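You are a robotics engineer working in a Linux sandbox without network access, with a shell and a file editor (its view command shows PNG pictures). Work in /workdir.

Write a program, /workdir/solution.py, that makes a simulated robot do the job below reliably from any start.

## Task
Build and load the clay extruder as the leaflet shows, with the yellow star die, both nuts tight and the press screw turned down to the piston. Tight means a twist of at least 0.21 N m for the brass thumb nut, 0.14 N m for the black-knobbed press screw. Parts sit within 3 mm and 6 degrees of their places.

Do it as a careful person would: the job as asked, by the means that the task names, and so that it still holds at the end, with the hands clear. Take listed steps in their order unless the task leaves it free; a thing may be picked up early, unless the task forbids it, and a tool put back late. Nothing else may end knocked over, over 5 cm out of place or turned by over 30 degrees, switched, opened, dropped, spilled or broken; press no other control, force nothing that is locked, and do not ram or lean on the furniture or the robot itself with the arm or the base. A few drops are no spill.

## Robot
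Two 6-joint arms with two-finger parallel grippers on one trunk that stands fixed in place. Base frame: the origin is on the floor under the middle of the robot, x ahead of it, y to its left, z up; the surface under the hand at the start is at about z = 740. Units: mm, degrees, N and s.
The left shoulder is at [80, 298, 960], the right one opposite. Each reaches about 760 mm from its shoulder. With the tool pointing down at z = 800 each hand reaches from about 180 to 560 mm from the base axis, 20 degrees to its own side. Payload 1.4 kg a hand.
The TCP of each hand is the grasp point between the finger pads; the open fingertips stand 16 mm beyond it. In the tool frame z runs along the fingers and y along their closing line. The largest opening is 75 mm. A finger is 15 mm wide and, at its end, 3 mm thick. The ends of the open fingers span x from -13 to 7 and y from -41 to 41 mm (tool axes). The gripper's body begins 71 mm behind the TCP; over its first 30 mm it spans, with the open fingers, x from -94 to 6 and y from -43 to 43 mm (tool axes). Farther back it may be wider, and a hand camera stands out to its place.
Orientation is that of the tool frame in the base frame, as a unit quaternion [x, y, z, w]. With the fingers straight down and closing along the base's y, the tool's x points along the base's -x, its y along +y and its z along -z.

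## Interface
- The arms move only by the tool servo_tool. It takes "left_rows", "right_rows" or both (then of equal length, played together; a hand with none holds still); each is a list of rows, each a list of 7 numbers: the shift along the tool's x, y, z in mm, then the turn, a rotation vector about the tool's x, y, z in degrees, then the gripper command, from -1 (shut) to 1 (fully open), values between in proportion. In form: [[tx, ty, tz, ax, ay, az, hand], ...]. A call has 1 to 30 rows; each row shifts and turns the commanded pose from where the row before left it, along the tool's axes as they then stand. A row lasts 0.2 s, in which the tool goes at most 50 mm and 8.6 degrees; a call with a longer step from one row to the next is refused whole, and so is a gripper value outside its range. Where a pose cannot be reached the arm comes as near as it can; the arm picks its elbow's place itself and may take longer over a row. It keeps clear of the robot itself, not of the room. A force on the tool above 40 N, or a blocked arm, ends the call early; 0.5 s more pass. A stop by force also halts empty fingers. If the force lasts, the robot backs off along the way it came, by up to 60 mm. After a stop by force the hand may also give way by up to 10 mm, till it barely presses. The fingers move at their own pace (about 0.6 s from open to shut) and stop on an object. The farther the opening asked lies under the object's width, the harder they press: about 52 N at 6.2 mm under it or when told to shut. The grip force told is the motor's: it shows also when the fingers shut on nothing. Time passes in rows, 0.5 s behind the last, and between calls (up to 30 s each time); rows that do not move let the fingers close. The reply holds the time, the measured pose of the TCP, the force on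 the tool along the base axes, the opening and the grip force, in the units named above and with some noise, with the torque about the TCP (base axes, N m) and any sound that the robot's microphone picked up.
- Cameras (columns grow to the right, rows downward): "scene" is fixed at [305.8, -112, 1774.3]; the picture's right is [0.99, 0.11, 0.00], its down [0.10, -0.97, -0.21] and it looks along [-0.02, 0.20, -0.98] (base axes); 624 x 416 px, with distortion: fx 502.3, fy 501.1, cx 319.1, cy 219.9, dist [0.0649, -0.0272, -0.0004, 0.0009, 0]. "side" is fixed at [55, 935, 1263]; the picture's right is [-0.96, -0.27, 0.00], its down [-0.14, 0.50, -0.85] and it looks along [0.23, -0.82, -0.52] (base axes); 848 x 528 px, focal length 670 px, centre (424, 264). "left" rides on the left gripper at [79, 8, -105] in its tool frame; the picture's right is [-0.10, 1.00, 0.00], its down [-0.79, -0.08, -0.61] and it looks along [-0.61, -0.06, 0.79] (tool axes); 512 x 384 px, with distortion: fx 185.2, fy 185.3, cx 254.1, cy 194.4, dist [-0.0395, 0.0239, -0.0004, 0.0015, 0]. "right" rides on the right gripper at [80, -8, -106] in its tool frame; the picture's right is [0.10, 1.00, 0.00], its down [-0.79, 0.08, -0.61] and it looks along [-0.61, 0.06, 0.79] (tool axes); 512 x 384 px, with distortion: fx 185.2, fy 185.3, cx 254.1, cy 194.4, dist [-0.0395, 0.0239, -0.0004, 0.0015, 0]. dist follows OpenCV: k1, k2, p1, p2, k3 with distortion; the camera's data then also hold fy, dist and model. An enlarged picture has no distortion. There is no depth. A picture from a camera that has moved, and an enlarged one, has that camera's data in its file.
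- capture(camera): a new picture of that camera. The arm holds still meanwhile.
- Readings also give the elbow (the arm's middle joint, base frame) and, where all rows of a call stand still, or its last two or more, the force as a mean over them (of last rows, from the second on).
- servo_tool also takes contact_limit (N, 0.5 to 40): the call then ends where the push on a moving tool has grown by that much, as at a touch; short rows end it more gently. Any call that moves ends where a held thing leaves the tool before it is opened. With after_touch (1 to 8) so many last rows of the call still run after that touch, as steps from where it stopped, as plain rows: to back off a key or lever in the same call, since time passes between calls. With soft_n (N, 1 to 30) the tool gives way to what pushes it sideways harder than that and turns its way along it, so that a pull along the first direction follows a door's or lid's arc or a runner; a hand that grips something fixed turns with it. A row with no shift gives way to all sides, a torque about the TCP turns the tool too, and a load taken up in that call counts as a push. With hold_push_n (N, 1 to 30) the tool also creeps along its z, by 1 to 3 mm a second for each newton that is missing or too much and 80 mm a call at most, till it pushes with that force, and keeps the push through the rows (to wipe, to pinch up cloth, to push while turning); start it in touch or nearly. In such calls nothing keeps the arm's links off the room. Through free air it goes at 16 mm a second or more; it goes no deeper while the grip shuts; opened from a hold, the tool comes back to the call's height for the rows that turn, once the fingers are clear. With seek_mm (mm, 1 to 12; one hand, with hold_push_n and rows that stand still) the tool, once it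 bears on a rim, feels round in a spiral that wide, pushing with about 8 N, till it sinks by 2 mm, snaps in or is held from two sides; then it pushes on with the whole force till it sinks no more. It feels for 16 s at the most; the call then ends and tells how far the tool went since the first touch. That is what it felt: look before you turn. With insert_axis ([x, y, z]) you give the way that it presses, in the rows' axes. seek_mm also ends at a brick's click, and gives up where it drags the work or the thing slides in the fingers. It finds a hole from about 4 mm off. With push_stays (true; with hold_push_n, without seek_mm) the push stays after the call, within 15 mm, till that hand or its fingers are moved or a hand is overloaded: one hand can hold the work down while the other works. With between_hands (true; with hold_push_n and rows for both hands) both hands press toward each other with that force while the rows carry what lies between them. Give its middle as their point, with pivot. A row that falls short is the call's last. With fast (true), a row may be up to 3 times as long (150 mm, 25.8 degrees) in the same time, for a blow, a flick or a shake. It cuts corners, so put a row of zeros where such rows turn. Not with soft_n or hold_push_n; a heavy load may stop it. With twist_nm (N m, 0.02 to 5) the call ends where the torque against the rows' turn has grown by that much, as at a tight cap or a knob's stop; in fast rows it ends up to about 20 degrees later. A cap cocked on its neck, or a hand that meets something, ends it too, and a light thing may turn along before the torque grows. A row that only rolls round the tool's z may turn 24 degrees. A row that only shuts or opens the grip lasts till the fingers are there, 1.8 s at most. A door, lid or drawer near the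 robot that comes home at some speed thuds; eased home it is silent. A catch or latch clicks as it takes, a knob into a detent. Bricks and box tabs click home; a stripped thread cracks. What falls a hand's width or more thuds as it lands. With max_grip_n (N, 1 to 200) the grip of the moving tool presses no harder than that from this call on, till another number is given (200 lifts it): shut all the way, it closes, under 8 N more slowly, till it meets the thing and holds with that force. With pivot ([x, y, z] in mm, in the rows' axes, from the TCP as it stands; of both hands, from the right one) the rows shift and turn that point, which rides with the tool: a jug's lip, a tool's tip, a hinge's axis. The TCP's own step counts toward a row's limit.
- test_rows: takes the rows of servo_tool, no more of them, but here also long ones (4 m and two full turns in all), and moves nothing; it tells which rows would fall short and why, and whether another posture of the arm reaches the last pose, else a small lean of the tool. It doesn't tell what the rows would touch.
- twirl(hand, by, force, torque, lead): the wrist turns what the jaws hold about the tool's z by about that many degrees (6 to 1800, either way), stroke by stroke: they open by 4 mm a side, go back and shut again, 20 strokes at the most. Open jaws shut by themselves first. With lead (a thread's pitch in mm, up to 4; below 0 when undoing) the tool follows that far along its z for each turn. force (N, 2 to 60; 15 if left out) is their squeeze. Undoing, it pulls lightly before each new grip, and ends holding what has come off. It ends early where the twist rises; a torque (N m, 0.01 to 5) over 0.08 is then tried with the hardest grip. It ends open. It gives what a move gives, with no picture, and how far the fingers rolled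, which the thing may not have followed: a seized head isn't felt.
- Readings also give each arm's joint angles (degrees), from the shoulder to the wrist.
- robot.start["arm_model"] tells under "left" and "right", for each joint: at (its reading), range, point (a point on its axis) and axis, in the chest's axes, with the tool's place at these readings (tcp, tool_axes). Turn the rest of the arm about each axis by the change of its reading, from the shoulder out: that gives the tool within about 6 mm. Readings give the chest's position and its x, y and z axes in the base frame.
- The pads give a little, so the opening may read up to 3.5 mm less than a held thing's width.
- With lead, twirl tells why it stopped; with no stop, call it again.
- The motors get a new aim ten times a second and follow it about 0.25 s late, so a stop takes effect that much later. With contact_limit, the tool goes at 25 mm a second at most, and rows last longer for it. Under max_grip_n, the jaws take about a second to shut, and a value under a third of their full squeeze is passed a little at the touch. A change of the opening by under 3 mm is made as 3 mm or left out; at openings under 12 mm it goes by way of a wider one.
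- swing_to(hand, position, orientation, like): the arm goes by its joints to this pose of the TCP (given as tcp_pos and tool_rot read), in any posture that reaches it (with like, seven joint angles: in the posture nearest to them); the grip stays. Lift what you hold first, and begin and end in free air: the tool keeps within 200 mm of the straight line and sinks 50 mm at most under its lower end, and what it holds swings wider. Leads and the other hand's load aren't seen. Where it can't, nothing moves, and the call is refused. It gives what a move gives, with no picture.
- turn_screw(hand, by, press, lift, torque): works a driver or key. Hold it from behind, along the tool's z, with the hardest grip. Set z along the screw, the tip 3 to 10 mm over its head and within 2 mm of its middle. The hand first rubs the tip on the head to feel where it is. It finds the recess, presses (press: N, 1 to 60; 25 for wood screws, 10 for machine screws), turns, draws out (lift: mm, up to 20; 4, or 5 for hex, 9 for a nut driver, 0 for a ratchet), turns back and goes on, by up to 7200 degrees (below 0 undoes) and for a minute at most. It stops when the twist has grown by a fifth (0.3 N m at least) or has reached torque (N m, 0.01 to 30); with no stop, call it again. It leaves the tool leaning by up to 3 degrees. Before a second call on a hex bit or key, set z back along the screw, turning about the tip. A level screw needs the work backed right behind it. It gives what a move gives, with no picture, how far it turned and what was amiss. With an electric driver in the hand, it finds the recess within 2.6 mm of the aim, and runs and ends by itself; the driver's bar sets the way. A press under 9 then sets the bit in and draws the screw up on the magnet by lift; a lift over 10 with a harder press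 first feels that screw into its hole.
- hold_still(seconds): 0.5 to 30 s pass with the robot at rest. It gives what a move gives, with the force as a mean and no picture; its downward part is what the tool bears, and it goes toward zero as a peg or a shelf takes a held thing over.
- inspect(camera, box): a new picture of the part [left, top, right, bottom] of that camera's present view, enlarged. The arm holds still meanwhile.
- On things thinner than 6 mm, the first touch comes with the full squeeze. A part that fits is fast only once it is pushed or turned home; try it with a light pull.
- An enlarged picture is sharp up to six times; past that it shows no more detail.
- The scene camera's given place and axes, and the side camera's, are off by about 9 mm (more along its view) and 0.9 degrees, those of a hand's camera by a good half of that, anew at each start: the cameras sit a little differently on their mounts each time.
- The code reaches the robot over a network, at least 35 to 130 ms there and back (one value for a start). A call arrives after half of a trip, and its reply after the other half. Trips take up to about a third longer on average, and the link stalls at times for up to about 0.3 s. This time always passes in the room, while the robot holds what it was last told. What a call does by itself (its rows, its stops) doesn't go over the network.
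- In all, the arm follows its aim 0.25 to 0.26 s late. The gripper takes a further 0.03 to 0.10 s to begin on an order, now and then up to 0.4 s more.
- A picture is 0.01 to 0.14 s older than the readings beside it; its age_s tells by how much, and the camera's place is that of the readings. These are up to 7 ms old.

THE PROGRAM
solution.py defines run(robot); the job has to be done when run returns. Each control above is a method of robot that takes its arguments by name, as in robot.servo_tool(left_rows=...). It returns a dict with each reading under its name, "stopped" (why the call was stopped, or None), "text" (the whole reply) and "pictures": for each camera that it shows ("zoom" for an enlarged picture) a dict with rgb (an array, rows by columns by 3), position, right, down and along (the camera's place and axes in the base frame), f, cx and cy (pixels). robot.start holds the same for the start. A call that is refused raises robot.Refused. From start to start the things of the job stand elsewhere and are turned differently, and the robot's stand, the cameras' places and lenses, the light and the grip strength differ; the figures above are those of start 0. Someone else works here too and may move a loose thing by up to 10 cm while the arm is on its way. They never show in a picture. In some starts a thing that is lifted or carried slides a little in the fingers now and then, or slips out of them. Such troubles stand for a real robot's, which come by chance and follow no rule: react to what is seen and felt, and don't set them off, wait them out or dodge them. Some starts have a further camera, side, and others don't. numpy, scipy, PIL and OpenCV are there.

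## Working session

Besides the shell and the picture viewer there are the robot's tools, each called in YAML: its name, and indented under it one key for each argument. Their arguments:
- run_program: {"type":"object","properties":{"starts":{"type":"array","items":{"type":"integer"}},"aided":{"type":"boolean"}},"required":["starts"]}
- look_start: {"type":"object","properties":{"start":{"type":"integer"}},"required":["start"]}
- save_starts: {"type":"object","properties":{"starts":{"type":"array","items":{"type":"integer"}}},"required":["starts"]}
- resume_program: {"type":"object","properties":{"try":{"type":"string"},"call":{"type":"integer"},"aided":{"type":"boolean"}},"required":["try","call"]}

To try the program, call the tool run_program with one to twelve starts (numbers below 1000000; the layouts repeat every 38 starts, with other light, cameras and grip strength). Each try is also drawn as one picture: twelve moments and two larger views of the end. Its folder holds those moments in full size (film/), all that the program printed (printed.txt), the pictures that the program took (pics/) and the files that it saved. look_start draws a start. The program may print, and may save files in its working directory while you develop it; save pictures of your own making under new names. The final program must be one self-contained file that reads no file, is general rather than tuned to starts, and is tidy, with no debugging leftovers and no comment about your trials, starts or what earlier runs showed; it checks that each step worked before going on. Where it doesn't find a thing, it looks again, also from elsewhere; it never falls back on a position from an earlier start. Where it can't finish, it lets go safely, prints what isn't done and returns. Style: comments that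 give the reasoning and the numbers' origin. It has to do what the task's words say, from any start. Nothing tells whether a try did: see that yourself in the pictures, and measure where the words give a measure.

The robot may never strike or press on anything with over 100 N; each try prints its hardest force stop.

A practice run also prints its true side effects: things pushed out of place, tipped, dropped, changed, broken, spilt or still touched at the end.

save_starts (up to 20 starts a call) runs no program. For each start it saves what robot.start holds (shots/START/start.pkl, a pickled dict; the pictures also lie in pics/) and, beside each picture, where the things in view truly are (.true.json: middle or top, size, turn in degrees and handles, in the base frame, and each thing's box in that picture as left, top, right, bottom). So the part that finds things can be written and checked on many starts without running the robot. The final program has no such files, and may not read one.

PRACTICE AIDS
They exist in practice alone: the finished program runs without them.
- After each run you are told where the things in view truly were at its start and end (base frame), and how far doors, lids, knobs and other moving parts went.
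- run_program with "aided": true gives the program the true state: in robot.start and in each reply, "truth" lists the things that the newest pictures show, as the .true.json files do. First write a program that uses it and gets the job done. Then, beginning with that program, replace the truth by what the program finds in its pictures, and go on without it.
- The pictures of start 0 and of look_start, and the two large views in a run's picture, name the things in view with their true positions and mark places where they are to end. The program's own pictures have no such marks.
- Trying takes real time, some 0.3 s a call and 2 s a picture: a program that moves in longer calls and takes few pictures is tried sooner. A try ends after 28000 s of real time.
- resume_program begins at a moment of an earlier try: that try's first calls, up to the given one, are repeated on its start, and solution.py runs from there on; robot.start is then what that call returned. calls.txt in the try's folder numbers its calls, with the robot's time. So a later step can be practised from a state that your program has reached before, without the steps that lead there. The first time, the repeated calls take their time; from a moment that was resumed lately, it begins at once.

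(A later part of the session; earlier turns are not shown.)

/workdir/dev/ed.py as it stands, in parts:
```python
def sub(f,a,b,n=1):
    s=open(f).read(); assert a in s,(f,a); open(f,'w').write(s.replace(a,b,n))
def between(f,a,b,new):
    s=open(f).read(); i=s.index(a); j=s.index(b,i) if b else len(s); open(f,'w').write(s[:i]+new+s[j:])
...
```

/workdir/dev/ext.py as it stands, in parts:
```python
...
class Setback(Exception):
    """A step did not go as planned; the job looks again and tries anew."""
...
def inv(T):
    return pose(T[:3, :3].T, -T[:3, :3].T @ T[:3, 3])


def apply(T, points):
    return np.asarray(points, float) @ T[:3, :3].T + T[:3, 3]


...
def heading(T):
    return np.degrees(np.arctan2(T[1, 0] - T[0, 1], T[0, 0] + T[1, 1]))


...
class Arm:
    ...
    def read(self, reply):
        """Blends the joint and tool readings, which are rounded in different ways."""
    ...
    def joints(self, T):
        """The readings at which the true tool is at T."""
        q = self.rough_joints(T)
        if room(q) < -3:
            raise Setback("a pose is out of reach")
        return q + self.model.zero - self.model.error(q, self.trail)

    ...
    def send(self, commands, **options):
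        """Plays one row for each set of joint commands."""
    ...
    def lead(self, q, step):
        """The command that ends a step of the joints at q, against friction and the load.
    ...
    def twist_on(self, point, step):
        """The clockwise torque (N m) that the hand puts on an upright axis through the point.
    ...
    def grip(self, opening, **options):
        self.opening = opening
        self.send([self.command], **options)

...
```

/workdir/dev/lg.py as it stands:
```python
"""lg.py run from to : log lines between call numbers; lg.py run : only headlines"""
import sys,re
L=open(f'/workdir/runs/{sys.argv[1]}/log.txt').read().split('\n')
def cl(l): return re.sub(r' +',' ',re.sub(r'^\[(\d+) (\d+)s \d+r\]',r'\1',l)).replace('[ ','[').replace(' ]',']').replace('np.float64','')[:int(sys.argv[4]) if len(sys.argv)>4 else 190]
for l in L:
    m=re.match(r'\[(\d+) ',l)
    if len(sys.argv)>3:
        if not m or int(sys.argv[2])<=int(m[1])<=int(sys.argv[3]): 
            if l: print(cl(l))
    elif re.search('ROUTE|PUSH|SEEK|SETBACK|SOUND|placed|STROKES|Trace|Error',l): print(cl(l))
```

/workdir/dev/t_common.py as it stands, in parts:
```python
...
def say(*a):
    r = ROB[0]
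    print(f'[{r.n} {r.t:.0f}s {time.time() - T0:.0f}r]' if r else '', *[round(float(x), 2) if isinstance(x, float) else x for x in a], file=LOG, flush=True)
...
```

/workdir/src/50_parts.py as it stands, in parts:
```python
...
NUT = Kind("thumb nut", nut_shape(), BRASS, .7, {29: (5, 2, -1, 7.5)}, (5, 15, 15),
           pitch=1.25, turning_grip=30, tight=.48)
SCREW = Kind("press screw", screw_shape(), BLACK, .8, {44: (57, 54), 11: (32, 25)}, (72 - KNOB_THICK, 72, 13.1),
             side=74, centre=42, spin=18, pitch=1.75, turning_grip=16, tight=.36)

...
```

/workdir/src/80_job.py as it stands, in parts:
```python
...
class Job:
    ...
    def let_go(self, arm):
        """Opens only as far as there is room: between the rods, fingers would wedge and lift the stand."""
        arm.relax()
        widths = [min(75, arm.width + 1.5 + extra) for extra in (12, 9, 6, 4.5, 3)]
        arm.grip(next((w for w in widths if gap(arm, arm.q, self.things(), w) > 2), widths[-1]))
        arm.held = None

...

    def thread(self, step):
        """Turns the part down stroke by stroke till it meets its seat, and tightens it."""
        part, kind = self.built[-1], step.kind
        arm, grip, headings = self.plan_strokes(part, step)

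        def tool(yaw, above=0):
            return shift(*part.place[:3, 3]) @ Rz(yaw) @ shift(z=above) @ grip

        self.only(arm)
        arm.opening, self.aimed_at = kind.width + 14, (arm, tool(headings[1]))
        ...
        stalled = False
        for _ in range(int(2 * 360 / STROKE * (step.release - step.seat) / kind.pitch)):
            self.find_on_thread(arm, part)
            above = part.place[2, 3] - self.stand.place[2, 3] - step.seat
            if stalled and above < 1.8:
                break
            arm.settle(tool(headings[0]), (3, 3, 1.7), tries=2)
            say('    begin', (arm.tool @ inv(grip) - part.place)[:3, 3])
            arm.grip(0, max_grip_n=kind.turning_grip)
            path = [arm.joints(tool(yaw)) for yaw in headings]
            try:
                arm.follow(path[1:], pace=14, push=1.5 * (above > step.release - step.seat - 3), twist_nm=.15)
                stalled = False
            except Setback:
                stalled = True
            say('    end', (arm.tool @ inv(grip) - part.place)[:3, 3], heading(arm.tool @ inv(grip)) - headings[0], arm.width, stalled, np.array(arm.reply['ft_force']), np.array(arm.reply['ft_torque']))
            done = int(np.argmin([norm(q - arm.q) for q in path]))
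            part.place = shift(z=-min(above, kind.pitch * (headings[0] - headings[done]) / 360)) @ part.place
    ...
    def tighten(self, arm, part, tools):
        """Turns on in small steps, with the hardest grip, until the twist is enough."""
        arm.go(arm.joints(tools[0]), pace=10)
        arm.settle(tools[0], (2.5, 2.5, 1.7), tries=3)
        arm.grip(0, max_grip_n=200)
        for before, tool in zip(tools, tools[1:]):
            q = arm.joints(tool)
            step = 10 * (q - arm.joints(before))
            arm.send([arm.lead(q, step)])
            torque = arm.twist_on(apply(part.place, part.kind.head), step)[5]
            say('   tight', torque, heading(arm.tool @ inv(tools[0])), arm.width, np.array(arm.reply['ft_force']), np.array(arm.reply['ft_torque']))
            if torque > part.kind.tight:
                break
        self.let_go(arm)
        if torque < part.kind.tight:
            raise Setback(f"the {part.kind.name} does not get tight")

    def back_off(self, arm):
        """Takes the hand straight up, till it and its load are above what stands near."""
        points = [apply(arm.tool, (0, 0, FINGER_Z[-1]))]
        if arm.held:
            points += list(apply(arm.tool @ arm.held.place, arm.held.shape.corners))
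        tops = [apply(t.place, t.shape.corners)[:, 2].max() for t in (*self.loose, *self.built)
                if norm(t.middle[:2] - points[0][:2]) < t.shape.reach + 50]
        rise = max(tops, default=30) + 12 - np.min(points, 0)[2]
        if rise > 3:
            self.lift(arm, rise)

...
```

```bash
cd /workdir; cat > /tmp/e3.py <<'E'
exec(open('/workdir/dev/ed.py').read())
f='80_job.py'
sub(f,'''    def thread(self, step):
''','''    def take_hold(self, arm, kind, squeeze):
        """Grips a part on its thread. A hand that is a little low gets the yoke instead, which is wider."""
        arm.grip(0, max_grip_n=squeeze)
        if not -4 < arm.width - kind.width < 2:
            raise Setback(f"the fingers missed the {kind.name}")

    def thread(self, step):
''')
sub(f,"            arm.grip(0, max_grip_n=kind.turning_grip)\n","            self.take_hold(arm, kind, kind.turning_grip)\n")
between(f,"        arm.grip(0, max_grip_n=200)\n        for before, tool in zip","    def back_off(",'''        self.take_hold(arm, part.kind, 200)
        torques = [0]
        for before, tool in zip(tools, tools[1:]):
            q = arm.joints(tool)
            step = 10 * (q - arm.joints(before))
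            arm.send([arm.lead(q, step)])
            torques.append(arm.twist_on(apply(part.place, part.kind.head), step)[5])
            say('   tight', torques[-1], heading(arm.tool @ inv(tools[0])), arm.width, np.array(arm.reply['ft_force']), np.array(arm.reply['ft_torque']))
            if np.mean(torques[-2:]) > part.kind.tight:     # a sticking joint can feign 0.2 N m for one step
                return self.let_go(arm)
        raise Setback(f"the {part.kind.name} does not get tight")

''')
f='50_parts.py'
sub(f,"tight=.48","tight=.46")
sub(f,"tight=.36","tight=.32")
E
python3 /tmp/e3.py; python3 build.py t_common.py t_run.py; grep -n "tight" src/50_parts.py; sed -n '/def tighten/,/def back_off/p' src/80_job.py; rm -rf /tmp/src_052; cp -r src /tmp/src_052; df -h /workdir | tail -1
```

```text
16:    tight       the reading of Arm.twist_on (N m) at which it counts as tight. That may be a third
21:                 side=90, centre=None, spin=.1, squeeze=200, pitch=0, turning_grip=0, tight=0):
25:        self.pitch, self.turning_grip, self.tight = pitch, turning_grip, tight
122:           pitch=1.25, turning_grip=30, tight=.46)
124:             side=74, centre=42, spin=18, pitch=1.75, turning_grip=16, tight=.32)
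    def tighten(self, arm, part, tools):
        """Turns on in small steps, with the hardest grip, until the twist is enough."""
        arm.go(arm.joints(tools[0]), pace=10)
        arm.settle(tools[0], (2.5, 2.5, 1.7), tries=3)
        self.take_hold(arm, part.kind, 200)
        torques = [0]
        for before, tool in zip(tools, tools[1:]):
            q = arm.joints(tool)
            step = 10 * (q - arm.joints(before))
            arm.send([arm.lead(q, step)])
            torques.append(arm.twist_on(apply(part.place, part.kind.head), step)[5])
            say('   tight', torques[-1], heading(arm.tool @ inv(tools[0])), arm.width, np.array(arm.reply['ft_force']), np.array(arm.reply['ft_torque']))
            if np.mean(torques[-2:]) > part.kind.tight:     # a sticking joint can feign 0.2 N m for one step
                return self.let_go(arm)
        raise Setback(f"the {part.kind.name} does not get tight")

    def back_off(self, arm):
/dev/vda        252G   50G   32G  62% /
```

```bash
cd /workdir; du -sh runs/050_start59 runs; rm -rf runs/02[89]_start*/{pics,fits} runs/03*_start*/{pics,fits} runs/040_start*/pics; df -h /workdir | tail -1
```

```text
706M	runs/050_start59
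48G	runs
/dev/vda        252G   44G   39G  54% /
```

run_program:
  starts: [28,29,30,31,32,33,34,35,36,37,97,204]

```text
start 28: the program ran to its end; ended at 1699 s after 1009 calls; force stops 0; side effects: none; picture: runs/052_start28/film.png
truly, at the start (base frame, mm): white catch tile middle [343.0, 155.0, 758.0], turned -90.0 degrees; silver die holder middle [326.0, 297.0, 758.0], turned 108.0 degrees; yellow star die middle [375.0, -2.0, 758.0], turned 177.0 degrees; aluminium barrel middle [443.0, 235.0, 782.0], turned -90.0 degrees; terracotta clay slug middle [398.0, 428.0, 772.0], turned -7.0 degrees; black piston middle [504.0, 395.0, 764.0], turned 73.0 degrees; steel spacer tube middle [538.0, 230.0, 789.0], turned -90.0 degrees; steel spacer tube middle [538.0, 300.0, 789.0], turned -90.0 degrees; red yoke middle [423.0, -145.0, 759.0], turned -90.0 degrees; brass thumb nut middle [494.0, -241.0, 759.0], turned 162.0 degrees; brass thumb nut middle [552.0, -183.0, 759.0], turned -71.0 degrees; black-knobbed press screw middle [540.0, -80.0, 767.0], turned -34.0 degrees; blue coil die middle [338.0, 75.0, 758.0], turned -90.0 degrees; extruder parts board middle [438.0, 70.0, 761.0], turned -90.0 degrees; red extruder stand middle [483.0, 70.0, 827.0], turned -90.0 degrees; green strip die middle [338.0, -85.0, 758.0], turned -90.0 degrees
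truly, at the end (base frame, mm): white catch tile middle [480.0, 70.0, 767.0], turned -92.0 degrees; silver die holder middle [481.0, 70.0, 800.0], turned 89.0 degrees; yellow star die middle [481.0, 69.0, 808.0], turned -138.0 degrees; aluminium barrel middle [480.0, 70.0, 836.0], turned -136.0 degrees; terracotta clay slug middle [481.0, 70.0, 835.0], turned -50.0 degrees; black piston middle [480.0, 70.0, 867.0], turned 26.0 degrees; steel spacer tube middle [482.0, 126.0, 843.0], turned -87.0 degrees; steel spacer tube middle [480.0, 12.0, 843.0], turned -122.0 degrees; red yoke middle [481.0, 70.0, 888.0], turned -91.0 degrees; brass thumb nut middle [479.0, 12.0, 898.0], turned -179.0 degrees; brass thumb nut middle [482.0, 126.0, 898.0], turned -108.0 degrees; black-knobbed press screw middle [481.0, 70.0, 915.0], turned -133.0 degrees

start 29: the program ran to its end; ended at 1597 s after 938 calls; force stops 0; side effects: none; picture: runs/052_start29/film.png
truly, at the start (base frame, mm): white catch tile middle [293.0, 255.0, 758.0], turned -90.0 degrees; silver die holder middle [279.0, 408.0, 758.0], turned -98.0 degrees; yellow star die middle [260.0, 93.0, 758.0], turned 135.0 degrees; aluminium barrel middle [393.0, 335.0, 782.0], turned -90.0 degrees; terracotta clay slug middle [330.0, 542.0, 772.0], turned 6.0 degrees; black piston middle [477.0, 473.0, 764.0], turned 151.0 degrees; steel spacer tube middle [488.0, 330.0, 789.0], turned -90.0 degrees; steel spacer tube middle [488.0, 400.0, 789.0], turned -90.0 degrees; red yoke middle [373.0, -45.0, 759.0], turned -90.0 degrees; brass thumb nut middle [318.0, -205.0, 759.0], turned 47.0 degrees; brass thumb nut middle [468.0, -108.0, 759.0], turned 170.0 degrees; black-knobbed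 press screw middle [581.0, 83.0, 755.0], turned 2.0 degrees; green strip die middle [288.0, 15.0, 758.0], turned -90.0 degrees; blue coil die middle [288.0, 175.0, 758.0], turned -90.0 degrees; extruder parts board middle [388.0, 170.0, 761.0], turned -90.0 degrees; red extruder stand middle [433.0, 170.0, 827.0], turned -90.0 degrees
truly, at the end (base frame, mm): white catch tile middle [432.0, 171.0, 767.0], turned 0.0 degrees; silver die holder middle [432.0, 172.0, 800.0], turned 90.0 degrees; yellow star die middle [432.0, 172.0, 808.0], turned -165.0 degrees; aluminium barrel middle [431.0, 172.0, 836.0], turned -165.0 degrees; terracotta clay slug middle [433.0, 172.0, 835.0], turned -51.0 degrees; black piston middle [431.0, 172.0, 867.0], turned 121.0 degrees; steel spacer tube middle [433.0, 228.0, 843.0], turned -105.0 degrees; steel spacer tube middle [432.0, 114.0, 843.0], turned -139.0 degrees; red yoke middle [431.0, 171.0, 888.0], turned -90.0 degrees; brass thumb nut middle [432.0, 115.0, 898.0], turned 78.0 degrees; brass thumb nut middle [432.0, 229.0, 898.0], turned -165.0 degrees; black-knobbed press screw middle [431.0, 171.0, 915.0], turned 7.0 degrees

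start 30: the program ran to its end; ended at 1222 s after 785 calls; force stops 0; side effects: ex slug on the floor; picture: runs/052_start30/film.png
truly, at the start (base frame, mm): white catch tile middle [407.0, 183.0, 758.0], turned -149.0 degrees; silver die holder middle [385.0, 369.0, 758.0], turned -11.0 degrees; yellow star die middle [438.0, -6.0, 758.0], turned -121.0 degrees; aluminium barrel middle [493.0, 235.0, 782.0], turned -90.0 degrees; terracotta clay slug middle [360.0, 286.0, 772.0], turned 106.0 degrees; black piston middle [456.0, 492.0, 752.0], turned 119.0 degrees; steel spacer tube middle [588.0, 230.0, 789.0], turned -90.0 degrees; steel spacer tube middle [588.0, 300.0, 789.0], turned -90.0 degrees; red yoke middle [473.0, -145.0, 759.0], turned -90.0 degrees; brass thumb nut middle [451.0, -247.0, 759.0], turned -178.0 degrees; brass thumb nut middle [349.0, -257.0, 759.0], turned 25.0 degrees; black-knobbed press screw middle [640.0, -56.0, 760.0], turned 54.0 degrees; green strip die middle [388.0, -85.0, 758.0], turned -90.0 degrees
truly, at the end (base frame, mm): white catch tile middle [533.0, 70.0, 767.0], turned -90.0 degrees; silver die holder middle [532.0, 71.0, 800.0], turned -90.0 degrees; yellow star die middle [532.0, 72.0, 808.0], turned -75.0 degrees; aluminium barrel middle [531.0, 72.0, 836.0], turned -75.0 degrees; terracotta clay slug middle [-507.0, 936.0, 19.0], turned -129.0 degrees; black piston middle [456.0, 492.0, 752.0], turned 119.0 degrees; steel spacer tube middle [588.0, 230.0, 789.0], turned -90.0 degrees; steel spacer tube middle [588.0, 300.0, 789.0], turned -90.0 degrees; red yoke middle [473.0, -145.0, 759.0], turned -90.0 degrees; brass thumb nut middle [451.0, -247.0, 759.0], turned -178.0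 degrees; brass thumb nut middle [349.0, -257.0, 759.0], turned 25.0 degrees; black-knobbed press screw middle [408.0, -174.0, 767.0], turned -127.0 degrees
Setback with the white tile: the right hand is caught.
Setback with the clay slug: the left arm was stopped: stopped in row 6 (left hand): the held thing left the tool; the commanded pose is now the measured one.
Setback with the clay slug: the clay slug is not where it was.
Setback with the clay slug: the clay slug is not where it was.
Setback with the clay slug: the clay slug is not where it was.
Setback with the clay slug: the fingers missed the clay slug.
Setback with the clay slug: the fingers missed the clay slug.
Setback with the clay slug: no hand gets at the clay slug.
Setback with the clay slug: the clay slug is not where it was.
Setback with the clay slug: the clay slug is not where it was.
Setback with the clay slug: the clay slug is not where it was.
Not done: clay slug, piston, spacer, spacer, yoke, thumb nut, thumb nut, press screw

start 31: the program ran to its end; ended at 1806 s after 1256 calls; force stops 0; side effects: none; picture: runs/052_start31/film.png
truly, at the start (base frame, mm): white catch tile middle [276.0, 134.0, 758.0], turned -132.0 degrees; silver die holder middle [280.0, 309.0, 758.0], turned 74.0 degrees; yellow star die middle [288.0, -55.0, 758.0], turned -90.0 degrees; aluminium barrel middle [378.0, 189.0, 782.0], turned 171.0 degrees; terracotta clay slug middle [386.0, 422.0, 765.0], turned 52.0 degrees; black piston middle [487.0, 339.0, 764.0], turned 8.0 degrees; steel spacer tube middle [488.0, 180.0, 789.0], turned -90.0 degrees; steel spacer tube middle [488.0, 250.0, 789.0], turned -90.0 degrees; red yoke middle [398.0, -172.0, 759.0], turned 88.0 degrees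; brass thumb nut middle [303.0, -348.0, 759.0], turned -114.0 degrees; brass thumb nut middle [332.0, -239.0, 759.0], turned -122.0 degrees; black-knobbed press screw middle [550.0, -104.0, 761.0], turned 52.0 degrees; green strip die middle [288.0, -135.0, 758.0], turned -90.0 degrees; blue coil die middle [288.0, 25.0, 758.0], turned -90.0 degrees; red extruder stand middle [433.0, 20.0, 827.0], turned -90.0 degrees; extruder parts board middle [388.0, 20.0, 761.0], turned -90.0 degrees
truly, at the end (base frame, mm): white catch tile middle [433.0, 19.0, 767.0], turned 179.0 degrees; silver die holder middle [432.0, 19.0, 800.0], turned -91.0 degrees; yellow star die middle [431.0, 20.0, 808.0], turned -46.0 degrees; aluminium barrel middle [432.0, 19.0, 836.0], turned 124.0 degrees; terracotta clay slug middle [432.0, 20.0, 835.0], turned -35.0 degrees; black piston middle [432.0, 19.0, 867.0], turned -38.0 degrees; steel spacer tube middle [433.0, 76.0, 843.0], turned -102.0 degrees; steel spacer tube middle [432.0, -38.0, 843.0], turned -121.0 degrees; red yoke middle [433.0, 18.0, 888.0], turned 90.0 degrees; brass thumb nut middle [432.0, -38.0, 898.0], turned -43.0 degrees; brass thumb nut middle [433.0, 76.0, 898.0], turned -119.0 degrees; black-knobbed press screw middle [433.0, 18.0, 915.0], turned -131.0 degrees
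Setback with the die holder: the left arm was stopped: stopped in row 4 (left hand): the held thing left the tool; the commanded pose is now the measured one.

start 32: the program ran to its end; ended at 2683 s after 1342 calls; force stops 0; side effects: none; picture: runs/052_start32/film.png
truly, at the start (base frame, mm): white catch tile middle [343.0, 255.0, 758.0], turned -90.0 degrees; silver die holder middle [482.0, 543.0, 758.0], turned -102.0 degrees; yellow star die middle [379.0, 92.0, 758.0], turned -73.0 degrees; aluminium barrel middle [410.0, 341.0, 782.0], turned 165.0 degrees; terracotta clay slug middle [480.0, 415.0, 772.0], turned 141.0 degrees; black piston middle [395.0, 531.0, 764.0], turned 145.0 degrees; steel spacer tube middle [538.0, 330.0, 789.0], turned -90.0 degrees; steel spacer tube middle [538.0, 400.0, 789.0], turned -90.0 degrees; red yoke middle [423.0, -45.0, 759.0], turned -90.0 degrees; brass thumb nut middle [305.0, -91.0, 759.0], turned -29.0 degrees; brass thumb nut middle [367.0, -121.0, 759.0], turned 43.0 degrees; black-knobbed press screw middle [511.0, 11.0, 788.0], turned 43.0 degrees; green strip die middle [338.0, 15.0, 758.0], turned -90.0 degrees; blue coil die middle [338.0, 175.0, 758.0], turned -90.0 degrees; extruder parts board middle [438.0, 170.0, 761.0], turned -90.0 degrees; red extruder stand middle [483.0, 170.0, 827.0], turned -90.0 degrees
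truly, at the end (base frame, mm): white catch tile middle [483.0, 171.0, 767.0], turned -91.0 degrees; silver die holder middle [482.0, 171.0, 800.0], turned 90.0 degrees; yellow star die middle [482.0, 171.0, 808.0], turned -43.0 degrees; aluminium barrel middle [482.0, 172.0, 836.0], turned 74.0 degrees; terracotta clay slug middle [482.0, 171.0, 835.0], turned 111.0 degrees; black piston middle [482.0, 172.0, 867.0], turned 100.0 degrees; steel spacer tube middle [483.0, 227.0, 843.0], turned -105.0 degrees; steel spacer tube middle [482.0, 114.0, 843.0], turned -141.0 degrees; red yoke middle [483.0, 170.0, 888.0], turned -91.0 degrees; brass thumb nut middle [483.0, 227.0, 898.0], turned 11.0 degrees; brass thumb nut middle [482.0, 113.0, 898.0], turned 67.0 degrees; black-knobbed press screw middle [511.0, 11.0, 788.0], turned 43.0 degrees
Setback with the yellow star die: the press screw is not where it was.
Setback with the press screw: no hand gets at the press screw.
Setback with the press screw: the press screw is not to be seen.
Setback with the press screw: no hand gets at the press screw.
Setback with the press screw: the press screw is not to be seen.
Setback with the press screw: the press screw is not to be seen.
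Setback with the press screw: the press screw is not where it was.
Setback with the press screw: the fingers missed the press screw.
Setback with the press screw: the left hand is caught.
Setback with the press screw: no hand gets at the press screw.
Setback with the press screw: the press screw is not where it was.
Not done: press screw

start 33: the program ran to its end; ended at 1671 s after 1003 calls; force stops 0; side effects: none; picture: runs/052_start33/film.png
truly, at the start (base frame, mm): white catch tile middle [343.0, 255.0, 758.0], turned -90.0 degrees; silver die holder middle [335.0, 446.0, 758.0], turned 64.0 degrees; yellow star die middle [338.0, 95.0, 758.0], turned -90.0 degrees; aluminium barrel middle [443.0, 335.0, 782.0], turned -90.0 degrees; terracotta clay slug middle [584.0, 499.0, 772.0], turned 141.0 degrees; black piston middle [471.0, 493.0, 764.0], turned -159.0 degrees; steel spacer tube middle [538.0, 330.0, 789.0], turned -90.0 degrees; steel spacer tube middle [538.0, 400.0, 789.0], turned -90.0 degrees; red yoke middle [412.0, -38.0, 759.0], turned -75.0 degrees; brass thumb nut middle [438.0, -151.0, 759.0], turned -146.0 degrees; brass thumb nut middle [384.0, -158.0, 759.0], turned -167.0 degrees; black-knobbed press screw middle [579.0, -2.0, 767.0], turned -90.0 degrees; green strip die middle [338.0, 15.0, 758.0], turned -90.0 degrees; blue coil die middle [338.0, 175.0, 758.0], turned -90.0 degrees; extruder parts board middle [438.0, 170.0, 761.0], turned -90.0 degrees; red extruder stand middle [483.0, 170.0, 827.0], turned -90.0 degrees
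truly, at the end (base frame, mm): white catch tile middle [482.0, 171.0, 767.0], turned -91.0 degrees; silver die holder middle [482.0, 171.0, 800.0], turned -91.0 degrees; yellow star die middle [482.0, 171.0, 808.0], turned -61.0 degrees; aluminium barrel middle [482.0, 171.0, 836.0], turned -176.0 degrees; terracotta clay slug middle [481.0, 171.0, 835.0], turned 109.0 degrees; black piston middle [482.0, 171.0, 867.0], turned 155.0 degrees; steel spacer tube middle [483.0, 227.0, 843.0], turned -106.0 degrees; steel spacer tube middle [481.0, 113.0, 843.0], turned -144.0 degrees; red yoke middle [482.0, 170.0, 888.0], turned -91.0 degrees; brass thumb nut middle [483.0, 228.0, 898.0], turned -104.0 degrees; brass thumb nut middle [481.0, 114.0, 898.0], turned -146.0 degrees; black-knobbed press screw middle [482.0, 170.0, 915.0], turned -133.0 degrees
Setback with the barrel: the barrel is not where it was.

start 34: the program ran to its end; ended at 1671 s after 965 calls; force stops 0; side effects: none; picture: runs/052_start34/film.png
truly, at the start (base frame, mm): white catch tile middle [270.0, 199.0, 758.0], turned 158.0 degrees; silver die holder middle [281.0, 331.0, 758.0], turned 118.0 degrees; yellow star die middle [335.0, 37.0, 758.0], turned -75.0 degrees; aluminium barrel middle [393.0, 285.0, 782.0], turned -90.0 degrees; terracotta clay slug middle [327.0, 544.0, 759.0], turned 2.0 degrees; black piston middle [513.0, 466.0, 764.0], turned 77.0 degrees; steel spacer tube middle [488.0, 280.0, 789.0], turned -90.0 degrees; steel spacer tube middle [488.0, 350.0, 789.0], turned -90.0 degrees; red yoke middle [373.0, -95.0, 759.0], turned -90.0 degrees; brass thumb nut middle [536.0, -153.0, 759.0], turned 112.0 degrees; brass thumb nut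 middle [255.0, -128.0, 759.0], turned 33.0 degrees; black-knobbed press screw middle [479.0, -25.0, 767.0], turned -173.0 degrees; green strip die middle [288.0, -35.0, 758.0], turned -90.0 degrees; blue coil die middle [288.0, 125.0, 758.0], turned -90.0 degrees; extruder parts board middle [388.0, 120.0, 761.0], turned -90.0 degrees; red extruder stand middle [433.0, 120.0, 827.0], turned -90.0 degrees
truly, at the end (base frame, mm): white catch tile middle [432.0, 119.0, 767.0], turned -89.0 degrees; silver die holder middle [432.0, 119.0, 800.0], turned 90.0 degrees; yellow star die middle [432.0, 119.0, 808.0], turned -32.0 degrees; aluminium barrel middle [432.0, 119.0, 836.0], turned -166.0 degrees; terracotta clay slug middle [431.0, 120.0, 835.0], turned -73.0 degrees; black piston middle [431.0, 119.0, 867.0], turned 31.0 degrees; steel spacer tube middle [431.0, 175.0, 843.0], turned -104.0 degrees; steel spacer tube middle [433.0, 61.0, 843.0], turned -121.0 degrees; red yoke middle [432.0, 117.0, 888.0], turned -90.0 degrees; brass thumb nut middle [431.0, 175.0, 898.0], turned 141.0 degrees; brass thumb nut middle [433.0, 61.0, 898.0], turned 77.0 degrees; black-knobbed press screw middle [432.0, 117.0, 915.0], turned -101.0 degrees

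start 35: the program ran to its end; ended at 1715 s after 969 calls; force stops 0; side effects: none; picture: runs/052_start35/film.png
truly, at the start (base frame, mm): white catch tile middle [343.0, 205.0, 758.0], turned -90.0 degrees; silver die holder middle [338.0, 452.0, 758.0], turned 65.0 degrees; yellow star die middle [338.0, 45.0, 758.0], turned -90.0 degrees; aluminium barrel middle [375.0, 299.0, 782.0], turned 83.0 degrees; terracotta clay slug middle [494.0, 425.0, 772.0], turned -177.0 degrees; black piston middle [296.0, 333.0, 764.0], turned -16.0 degrees; steel spacer tube middle [538.0, 280.0, 789.0], turned -90.0 degrees; steel spacer tube middle [538.0, 350.0, 789.0], turned -90.0 degrees; red yoke middle [423.0, -95.0, 759.0], turned -90.0 degrees; brass thumb nut middle [351.0, -147.0, 759.0], turned -72.0 degrees; brass thumb nut middle [524.0, -184.0, 759.0], turned 129.0 degrees; black-knobbed press screw middle [521.0, -23.0, 767.0], turned 174.0 degrees; green strip die middle [338.0, -35.0, 758.0], turned -90.0 degrees; blue coil die middle [338.0, 125.0, 758.0], turned -90.0 degrees; extruder parts board middle [438.0, 120.0, 761.0], turned -90.0 degrees; red extruder stand middle [483.0, 120.0, 827.0], turned -90.0 degrees
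truly, at the end (base frame, mm): white catch tile middle [483.0, 120.0, 767.0], turned -90.0 degrees; silver die holder middle [482.0, 120.0, 800.0], turned -90.0 degrees; yellow star die middle [481.0, 120.0, 808.0], turned -46.0 degrees; aluminium barrel middle [481.0, 119.0, 836.0], turned 23.0 degrees; terracotta clay slug middle [480.0, 119.0, 835.0], turned 134.0 degrees; black piston middle [482.0, 119.0, 867.0], turned -90.0 degrees; steel spacer tube middle [483.0, 177.0, 843.0], turned -106.0 degrees; steel spacer tube middle [482.0, 62.0, 843.0], turned -121.0 degrees; red yoke middle [482.0, 120.0, 888.0], turned -90.0 degrees; brass thumb nut middle [483.0, 176.0, 898.0], turned -47.0 degrees; brass thumb nut middle [482.0, 62.0, 898.0], turned 155.0 degrees; black-knobbed press screw middle [482.0, 120.0, 915.0], turned -154.0 degrees

start 36: the program ran to its end; ended at 1800 s after 1027 calls; force stops 0; side effects: none; picture: runs/052_start36/film.png
truly, at the start (base frame, mm): white catch tile middle [240.0, 174.0, 758.0], turned 175.0 degrees; silver die holder middle [235.0, 331.0, 758.0], turned 125.0 degrees; yellow star die middle [243.0, -13.0, 758.0], turned 106.0 degrees; aluminium barrel middle [374.0, 238.0, 782.0], turned 52.0 degrees; terracotta clay slug middle [449.0, 412.0, 772.0], turned 10.0 degrees; black piston middle [351.0, 466.0, 758.0], turned 5.0 degrees; steel spacer tube middle [438.0, 230.0, 789.0], turned -90.0 degrees; steel spacer tube middle [438.0, 300.0, 789.0], turned -90.0 degrees; red yoke middle [323.0, -145.0, 759.0], turned -90.0 degrees; brass thumb nut middle [255.0, -194.0, 759.0], turned -165.0 degrees; brass thumb nut middle [267.0, -306.0, 759.0], turned 76.0 degrees; black-knobbed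 press screw middle [466.0, -55.0, 767.0], turned 139.0 degrees; green strip die middle [238.0, -85.0, 758.0], turned -90.0 degrees; blue coil die middle [238.0, 75.0, 758.0], turned -90.0 degrees; extruder parts board middle [338.0, 70.0, 761.0], turned -90.0 degrees; red extruder stand middle [383.0, 70.0, 827.0], turned -90.0 degrees
truly, at the end (base frame, mm): white catch tile middle [382.0, 71.0, 767.0], turned -90.0 degrees; silver die holder middle [382.0, 72.0, 800.0], turned 89.0 degrees; yellow star die middle [383.0, 72.0, 808.0], turned -179.0 degrees; aluminium barrel middle [383.0, 72.0, 836.0], turned -8.0 degrees; terracotta clay slug middle [382.0, 73.0, 835.0], turned -36.0 degrees; black piston middle [383.0, 73.0, 867.0], turned -84.0 degrees; steel spacer tube middle [383.0, 128.0, 843.0], turned -121.0 degrees; steel spacer tube middle [381.0, 14.0, 843.0], turned -136.0 degrees; red yoke middle [382.0, 71.0, 888.0], turned -91.0 degrees; brass thumb nut middle [382.0, 128.0, 898.0], turned -123.0 degrees; brass thumb nut middle [382.0, 14.0, 898.0], turned 61.0 degrees; black-knobbed press screw middle [382.0, 71.0, 915.0], turned 151.0 degrees

start 37: the program ran to its end; ended at 1640 s after 1001 calls; force stops 0; side effects: none; picture: runs/052_start37/film.png
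truly, at the start (base frame, mm): white catch tile middle [243.0, 255.0, 758.0], turned -90.0 degrees; silver die holder middle [258.0, 488.0, 758.0], turned -109.0 degrees; yellow star die middle [280.0, 88.0, 758.0], turned -49.0 degrees; aluminium barrel middle [343.0, 335.0, 782.0], turned -90.0 degrees; terracotta clay slug middle [402.0, 499.0, 772.0], turned -138.0 degrees; black piston middle [483.0, 383.0, 764.0], turned 13.0 degrees; steel spacer tube middle [438.0, 330.0, 789.0], turned -90.0 degrees; steel spacer tube middle [438.0, 400.0, 789.0], turned -90.0 degrees; red yoke middle [323.0, -45.0, 759.0], turned -90.0 degrees; brass thumb nut middle [252.0, -120.0, 759.0], turned -127.0 degrees; brass thumb nut middle [245.0, -209.0, 759.0], turned 111.0 degrees; black-knobbed press screw middle [459.0, 19.0, 767.0], turned -64.0 degrees; green strip die middle [238.0, 15.0, 758.0], turned -90.0 degrees; blue coil die middle [238.0, 175.0, 758.0], turned -90.0 degrees; extruder parts board middle [338.0, 170.0, 761.0], turned -90.0 degrees; red extruder stand middle [383.0, 170.0, 827.0], turned -90.0 degrees
truly, at the end (base frame, mm): white catch tile middle [383.0, 171.0, 767.0], turned -1.0 degrees; silver die holder middle [383.0, 171.0, 800.0], turned 89.0 degrees; yellow star die middle [382.0, 171.0, 808.0], turned -5.0 degrees; aluminium barrel middle [383.0, 171.0, 836.0], turned 179.0 degrees; terracotta clay slug middle [383.0, 170.0, 835.0], turned 176.0 degrees; black piston middle [383.0, 171.0, 867.0], turned -18.0 degrees; steel spacer tube middle [384.0, 227.0, 843.0], turned -106.0 degrees; steel spacer tube middle [382.0, 113.0, 843.0], turned -141.0 degrees; red yoke middle [383.0, 171.0, 888.0], turned -91.0 degrees; brass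 thumb nut middle [384.0, 227.0, 898.0], turned -71.0 degrees; brass thumb nut middle [382.0, 113.0, 898.0], turned 150.0 degrees; black-knobbed press screw middle [383.0, 171.0, 915.0], turned -123.0 degrees

start 97: the program ran to its end; ended at 1962 s after 1208 calls; force stops 0; side effects: none; picture: runs/052_start97/film.png
truly, at the start (base frame, mm): white catch tile middle [363.0, 111.0, 758.0], turned 180.0 degrees; silver die holder middle [453.0, 269.0, 758.0], turned -170.0 degrees; yellow star die middle [388.0, -55.0, 758.0], turned -90.0 degrees; aluminium barrel middle [493.0, 185.0, 782.0], turned -90.0 degrees; terracotta clay slug middle [387.0, 353.0, 772.0], turned -104.0 degrees; black piston middle [498.0, 414.0, 758.0], turned 9.0 degrees; steel spacer tube middle [588.0, 180.0, 789.0], turned -90.0 degrees; steel spacer tube middle [588.0, 250.0, 789.0], turned -90.0 degrees; red yoke middle [480.0, -151.0, 759.0], turned -81.0 degrees; brass thumb nut middle [351.0, -243.0, 759.0], turned 126.0 degrees; brass thumb nut middle [385.0, -355.0, 759.0], turned 174.0 degrees; black-knobbed press screw middle [608.0, -141.0, 767.0], turned -36.0 degrees; green strip die middle [388.0, -135.0, 758.0], turned -90.0 degrees; blue coil die middle [388.0, 25.0, 758.0], turned -90.0 degrees; extruder parts board middle [488.0, 20.0, 761.0], turned -90.0 degrees; red extruder stand middle [533.0, 20.0, 827.0], turned -90.0 degrees
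truly, at the end (base frame, mm): white catch tile middle [532.0, 20.0, 767.0], turned 178.0 degrees; silver die holder middle [531.0, 20.0, 800.0], turned 88.0 degrees; yellow star die middle [530.0, 21.0, 808.0], turned -60.0 degrees; aluminium barrel middle [531.0, 21.0, 836.0], turned -78.0 degrees; terracotta clay slug middle [531.0, 21.0, 835.0], turned -134.0 degrees; black piston middle [530.0, 21.0, 867.0], turned -80.0 degrees; steel spacer tube middle [533.0, 76.0, 843.0], turned -102.0 degrees; steel spacer tube middle [529.0, -37.0, 843.0], turned -121.0 degrees; red yoke middle [531.0, 20.0, 888.0], turned -92.0 degrees; brass thumb nut middle [533.0, 77.0, 898.0], turned 175.0 degrees; brass thumb nut middle [530.0, -37.0, 898.0], turned -149.0 degrees; black-knobbed press screw middle [531.0, 20.0, 915.0], turned -50.0 degrees
Setback with the barrel: the barrel is not where it was.
Setback with the thumb nut: the thumb nut does not catch its thread.
Setback with the thumb nut: the thumb nut does not catch its thread.
Setback with the press screw: the press screw does not catch its thread.
Setback with the press screw: the press screw does not catch its thread.

start 204: the program ran to its end; ended at 1847 s after 1039 calls; force stops 0; side effects: none; picture: runs/052_start204/film.png
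truly, at the start (base frame, mm): white catch tile middle [407.0, 223.0, 758.0], turned -37.0 degrees; silver die holder middle [396.0, 386.0, 758.0], turned 105.0 degrees; yellow star die middle [424.0, 34.0, 758.0], turned -144.0 degrees; aluminium barrel middle [493.0, 285.0, 782.0], turned -90.0 degrees; terracotta clay slug middle [486.0, 546.0, 759.0], turned -175.0 degrees; black piston middle [664.0, 388.0, 752.0], turned -65.0 degrees; steel spacer tube middle [588.0, 280.0, 789.0], turned -90.0 degrees; steel spacer tube middle [588.0, 350.0, 789.0], turned -90.0 degrees; red yoke middle [473.0, -95.0, 759.0], turned -90.0 degrees; brass thumb nut middle [556.0, -156.0, 759.0], turned 55.0 degrees; brass thumb nut middle [421.0, -175.0, 759.0], turned 5.0 degrees; black-knobbed press screw middle [689.0, -94.0, 755.0], turned -100.0 degrees; blue coil die middle [388.0, 125.0, 758.0], turned -90.0 degrees; extruder parts board middle [488.0, 120.0, 761.0], turned -90.0 degrees; red extruder stand middle [533.0, 120.0, 827.0], turned -90.0 degrees; green strip die middle [388.0, -35.0, 758.0], turned -90.0 degrees
truly, at the end (base frame, mm): white catch tile middle [531.0, 120.0, 767.0], turned -1.0 degrees; silver die holder middle [531.0, 119.0, 800.0], turned 90.0 degrees; yellow star die middle [531.0, 119.0, 808.0], turned -113.0 degrees; aluminium barrel middle [530.0, 119.0, 836.0], turned -91.0 degrees; terracotta clay slug middle [530.0, 120.0, 835.0], turned -138.0 degrees; black piston middle [530.0, 120.0, 867.0], turned -94.0 degrees; steel spacer tube middle [533.0, 176.0, 843.0], turned -106.0 degrees; steel spacer tube middle [531.0, 62.0, 843.0], turned -118.0 degrees; red yoke middle [532.0, 119.0, 888.0], turned -91.0 degrees; brass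 thumb nut middle [532.0, 176.0, 898.0], turned 108.0 degrees; brass thumb nut middle [531.0, 62.0, 898.0], turned 29.0 degrees; black-knobbed press screw middle [532.0, 119.0, 915.0], turned -46.0 degrees
Setback with the die holder: the die holder is not where it was.
Setback with the yellow star die: this die is not the yellow one.
```

```bash
cd /workdir; python3 dev/lg.py 052_start32 | grep -v "change\|drift" | cut -c1-150 | head -50; grep SURVEY runs/052_start32/log.txt | sed -E "s/(SURVEY).*('press screw', [^)]*\), [0-9]*).*/\1 \2/" | cut -c1-100 | head -30
```

```text
81 ROUTE white tile left 4.39 50 [-2.59 0. 21.3 0. -15. 0.] [-2.59 0. 31.3] True
114 placed white tile 53.0 0.6 168.0 [-0.46 0.27 0.4 -0.04 0.15 0.02]
120 ROUTE die holder left 6.18 58 [-22.59 0. 19. 0. -15. 0.] [0.15 22.19 61.32] True
151 placed die holder 70.7 0.63 394.0 [0.69 0.59 0.38 0.24 -0.46 179.91]
167 ROUTE press screw left 3.96 11 [9.24 0. 44.31 0. 67.5 0.] [-160.03 152.7 25.36] False
170 SETBACK the press screw is not where it was
183 ROUTE press screw left 8.24 11 [9.24 0. 44.31 0. 67.5 0.] [-160.03 152.7 25.36] False
195 ROUTE press screw left 6.0 11 [9.66 0. 43.07 0. 75. 0.] [-160.03 151.39 25.42] False
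198 ROUTE press screw left 8.93 11 [9.24 0. 44.31 0. 67.5 0.] [-160.03 152.7 25.36] False
205 ROUTE yellow star die left 4.03 46 [-1.31 0. 22.59 0. -7.5 0.] [-1.7 -1.15 72.28] True
236 placed yellow star die 50.5 0.62 177.2 [-0.05 0.34 0.41 -0.25 0.35 -0.11]
241 ROUTE barrel left 0.83 55 [-2.59 0. 51.8 0. -15. 0.] [-0.93 2.86 104.83] True
279 placed barrel 67.0 0.74 304.0 [-1.51 0.03 -0.94 -0.38 0.74 -75.05]
284 ROUTE clay slug left 3.83 38 [-2.59 0. 40.8 0. -15. 0.] [-2.58 -0.7 133.36] True
315 placed clay slug 49.9 0.49 72.8 [-0.34 0.64 -0.62 -0.26 0.24 -14.88]
319 ROUTE piston left 3.83 38.6 [-2.59 0. 30.3 0. -15. 0.] [-2.78 -0.12 133.24] True
348 placed piston 50.8 0.66 156.4 [-0.59 0.92 0.12 -0.02 0.04 -15.22]
351 ROUTE spacer left 1.47 15.6 [-2.59 0. 64.8 0. -15. 0.] [-2.45 57.07 118.72] True
384 placed spacer 27.9 0.8 174.0 [0.76 -0.4 -0.39 -0.03 0.57 -14.94]
389 ROUTE spacer left 1.9 15.6 [-3.83 0. 64.92 0. -22.5 0.] [-3.59 -55.85 119.06] True
421 placed spacer 28.2 0.65 174.0 [0.82 -0.35 -0.07 -0.07 0.25 -30.08]
426 ROUTE yoke left 2.97 36 [-22.59 0. 18.8 0. -15. 0.] [-0.04 21.45 146.98] True
467 placed yoke 49.6 0.66 391.2 [-0.6 -0.71 0.4 0.16 2.4 179.94]
470 ROUTE thumb nut left 0.1 29 [-1.31 0. 21.39 0. -7.5 0.] [-1.51 56.18 166.86] True
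505 placed thumb nut 40.0 0.65 182.4 [-0.68 0.54 -0.2 -0.56 0.42 -24.69]
506 STROKES left 2.83 [-1.31 0. 21.39 0. -7.5 0.] 45
644 ROUTE thumb nut left 0.71 29 [-3.83 0. 21.92 0. -22.5 0.] [-2.74 -56.1 167.36] True
675 placed thumb nut 40.9 0.68 183.6 [-0.39 0.31 0.19 0.23 0.91 -39.49]
676 STROKES left 2.74 [-2.59 0. 21.8 0. -15. 0.] 30
810 SETBACK no hand gets at the press screw
829 SEEK press screw 69 3 [(0.26, 157, array([34., -162., 61.]), 23), (0.22, 156, array([35., -164., 60.]), 27), (0.22, 164, array([37., -167., 53.]),
899 SETBACK the press screw is not to be seen
917 SEEK press screw 70 3 [(0.24, 161, array([36., -164., 49.]), 117), (0.23, 156, array([34., -164., 61.]), 25), (0.22, 152, array([35., -164., 60.])
937 ROUTE press screw left 2.43 11 [-9.66 0. 30.9 -0. -105. -0.] [-151.64 101.85 21.7] False
945 SETBACK no hand gets at the press screw
963 SEEK press screw 65 3 [(0.2, 157, array([33., -164., 61.]), 24), (0.19, 157, array([35., -164., 60.]), 28), (0.14, 166, array([37., -161., 46.]), 
1033 SETBACK the press screw is not to be seen
1053 SEEK press screw 66 3 [(0.21, 154, array([34., -165., 60.]), 21), (0.2, 156, array([35., -165., 59.]), 22), (0.16, 162, array([37., -168., 53.]),
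1129 SETBACK the press screw is not to be seen
1141 ROUTE press screw right 3.95 44 [-7.93 0. 71.57 0. -52.5 0.] [-2.63 -5.98 209.45] True
1145 ROUTE press screw right 3.23 11 [-8.66 0. 28.49 -0. -120. -0.] [-149.73 97.05 20.1] False
1147 SETBACK the press screw is not where it was
1165 SEEK press screw 68 3 [(0.22, 156, array([35., -164., 58.]), 27), (0.2, 166, array([38., -166., 43.]), 134), (0.2, 169, array([40., -167., 48.]),
1253 ROUTE press screw left 8.09 11 [9.24 0. 44.31 0. 67.5 0.] [-157.64 202.78 25.06] False
1276 SETBACK the fingers missed the press screw
1279 SETBACK the left hand is caught
1295 ROUTE press screw left 13.79 44 [-8.66 0. 70.49 0. -60. 0.] [-7.32 0.9 208.41] True
1297 ROUTE press screw left 3.48 44 [-9.24 0. 69.31 0. -67.5 0.] [-160. 276.7 32.36] False
1299 SETBACK no hand gets at the press screw
1319 SEEK press screw 70 3 [(0.24, 152, array([33., -163., 60.]), 19), (0.21, 162, array([37., -167., 52.]), 93), (0.21, 165, array([38., -168., 51.])
[15 8s 75r] SURVEY 'press screw', array([-32., 379.,   3.]), 83
[167 227s 366r] SURVEY 'press screw', array([ 213., -163.,   -7.]), 74
[183 268s 428r] SURVEY 'press screw', array([ 214., -177.,   -7.]), 74
[821 1414s 2776r] SURVEY [] 4
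[836 1477s 2836r] SURVEY [] 4
[842 1488s 2850r] SURVEY [] 4
[849 1504s 2870r] SURVEY [] 4
[856 1521s 2901r] SURVEY [] 4
[863 1548s 2923r] SURVEY [] 4
[870 1560s 2938r] SURVEY [] 4
[876 1572s 2961r] SURVEY [] 4
[884 1596s 2982r] SURVEY [] 4
[892 1610s 3003r] SURVEY [] 4
[899 1627s 3018r] SURVEY [] 4
[899 1627s 3033r] SURVEY [] 4
[911 1648s 3069r] SURVEY [] 4
[924 1702s 3120r] SURVEY [] 4
[930 1712s 3132r] SURVEY [] 4
[937 1727s 3150r] SURVEY 'press screw', array([-93., -45.,   3.]), 60
[957 1768s 3212r] SURVEY [] 4
[970 1823s 3264r] SURVEY [] 4
[976 1833s 3278r] SURVEY [] 4
[983 1848s 3296r] SURVEY [] 4
[990 1866s 3325r] SURVEY [] 4
[997 1890s 3346r] SURVEY [] 4
[1004 1903s 3359r] SURVEY [] 4
[1010 1914s 3381r] SURVEY [] 4
[1018 1937s 3401r] SURVEY [] 4
[1026 1952s 3424r] SURVEY [] 4
[1033 1970s 3439r] SURVEY [] 4
```

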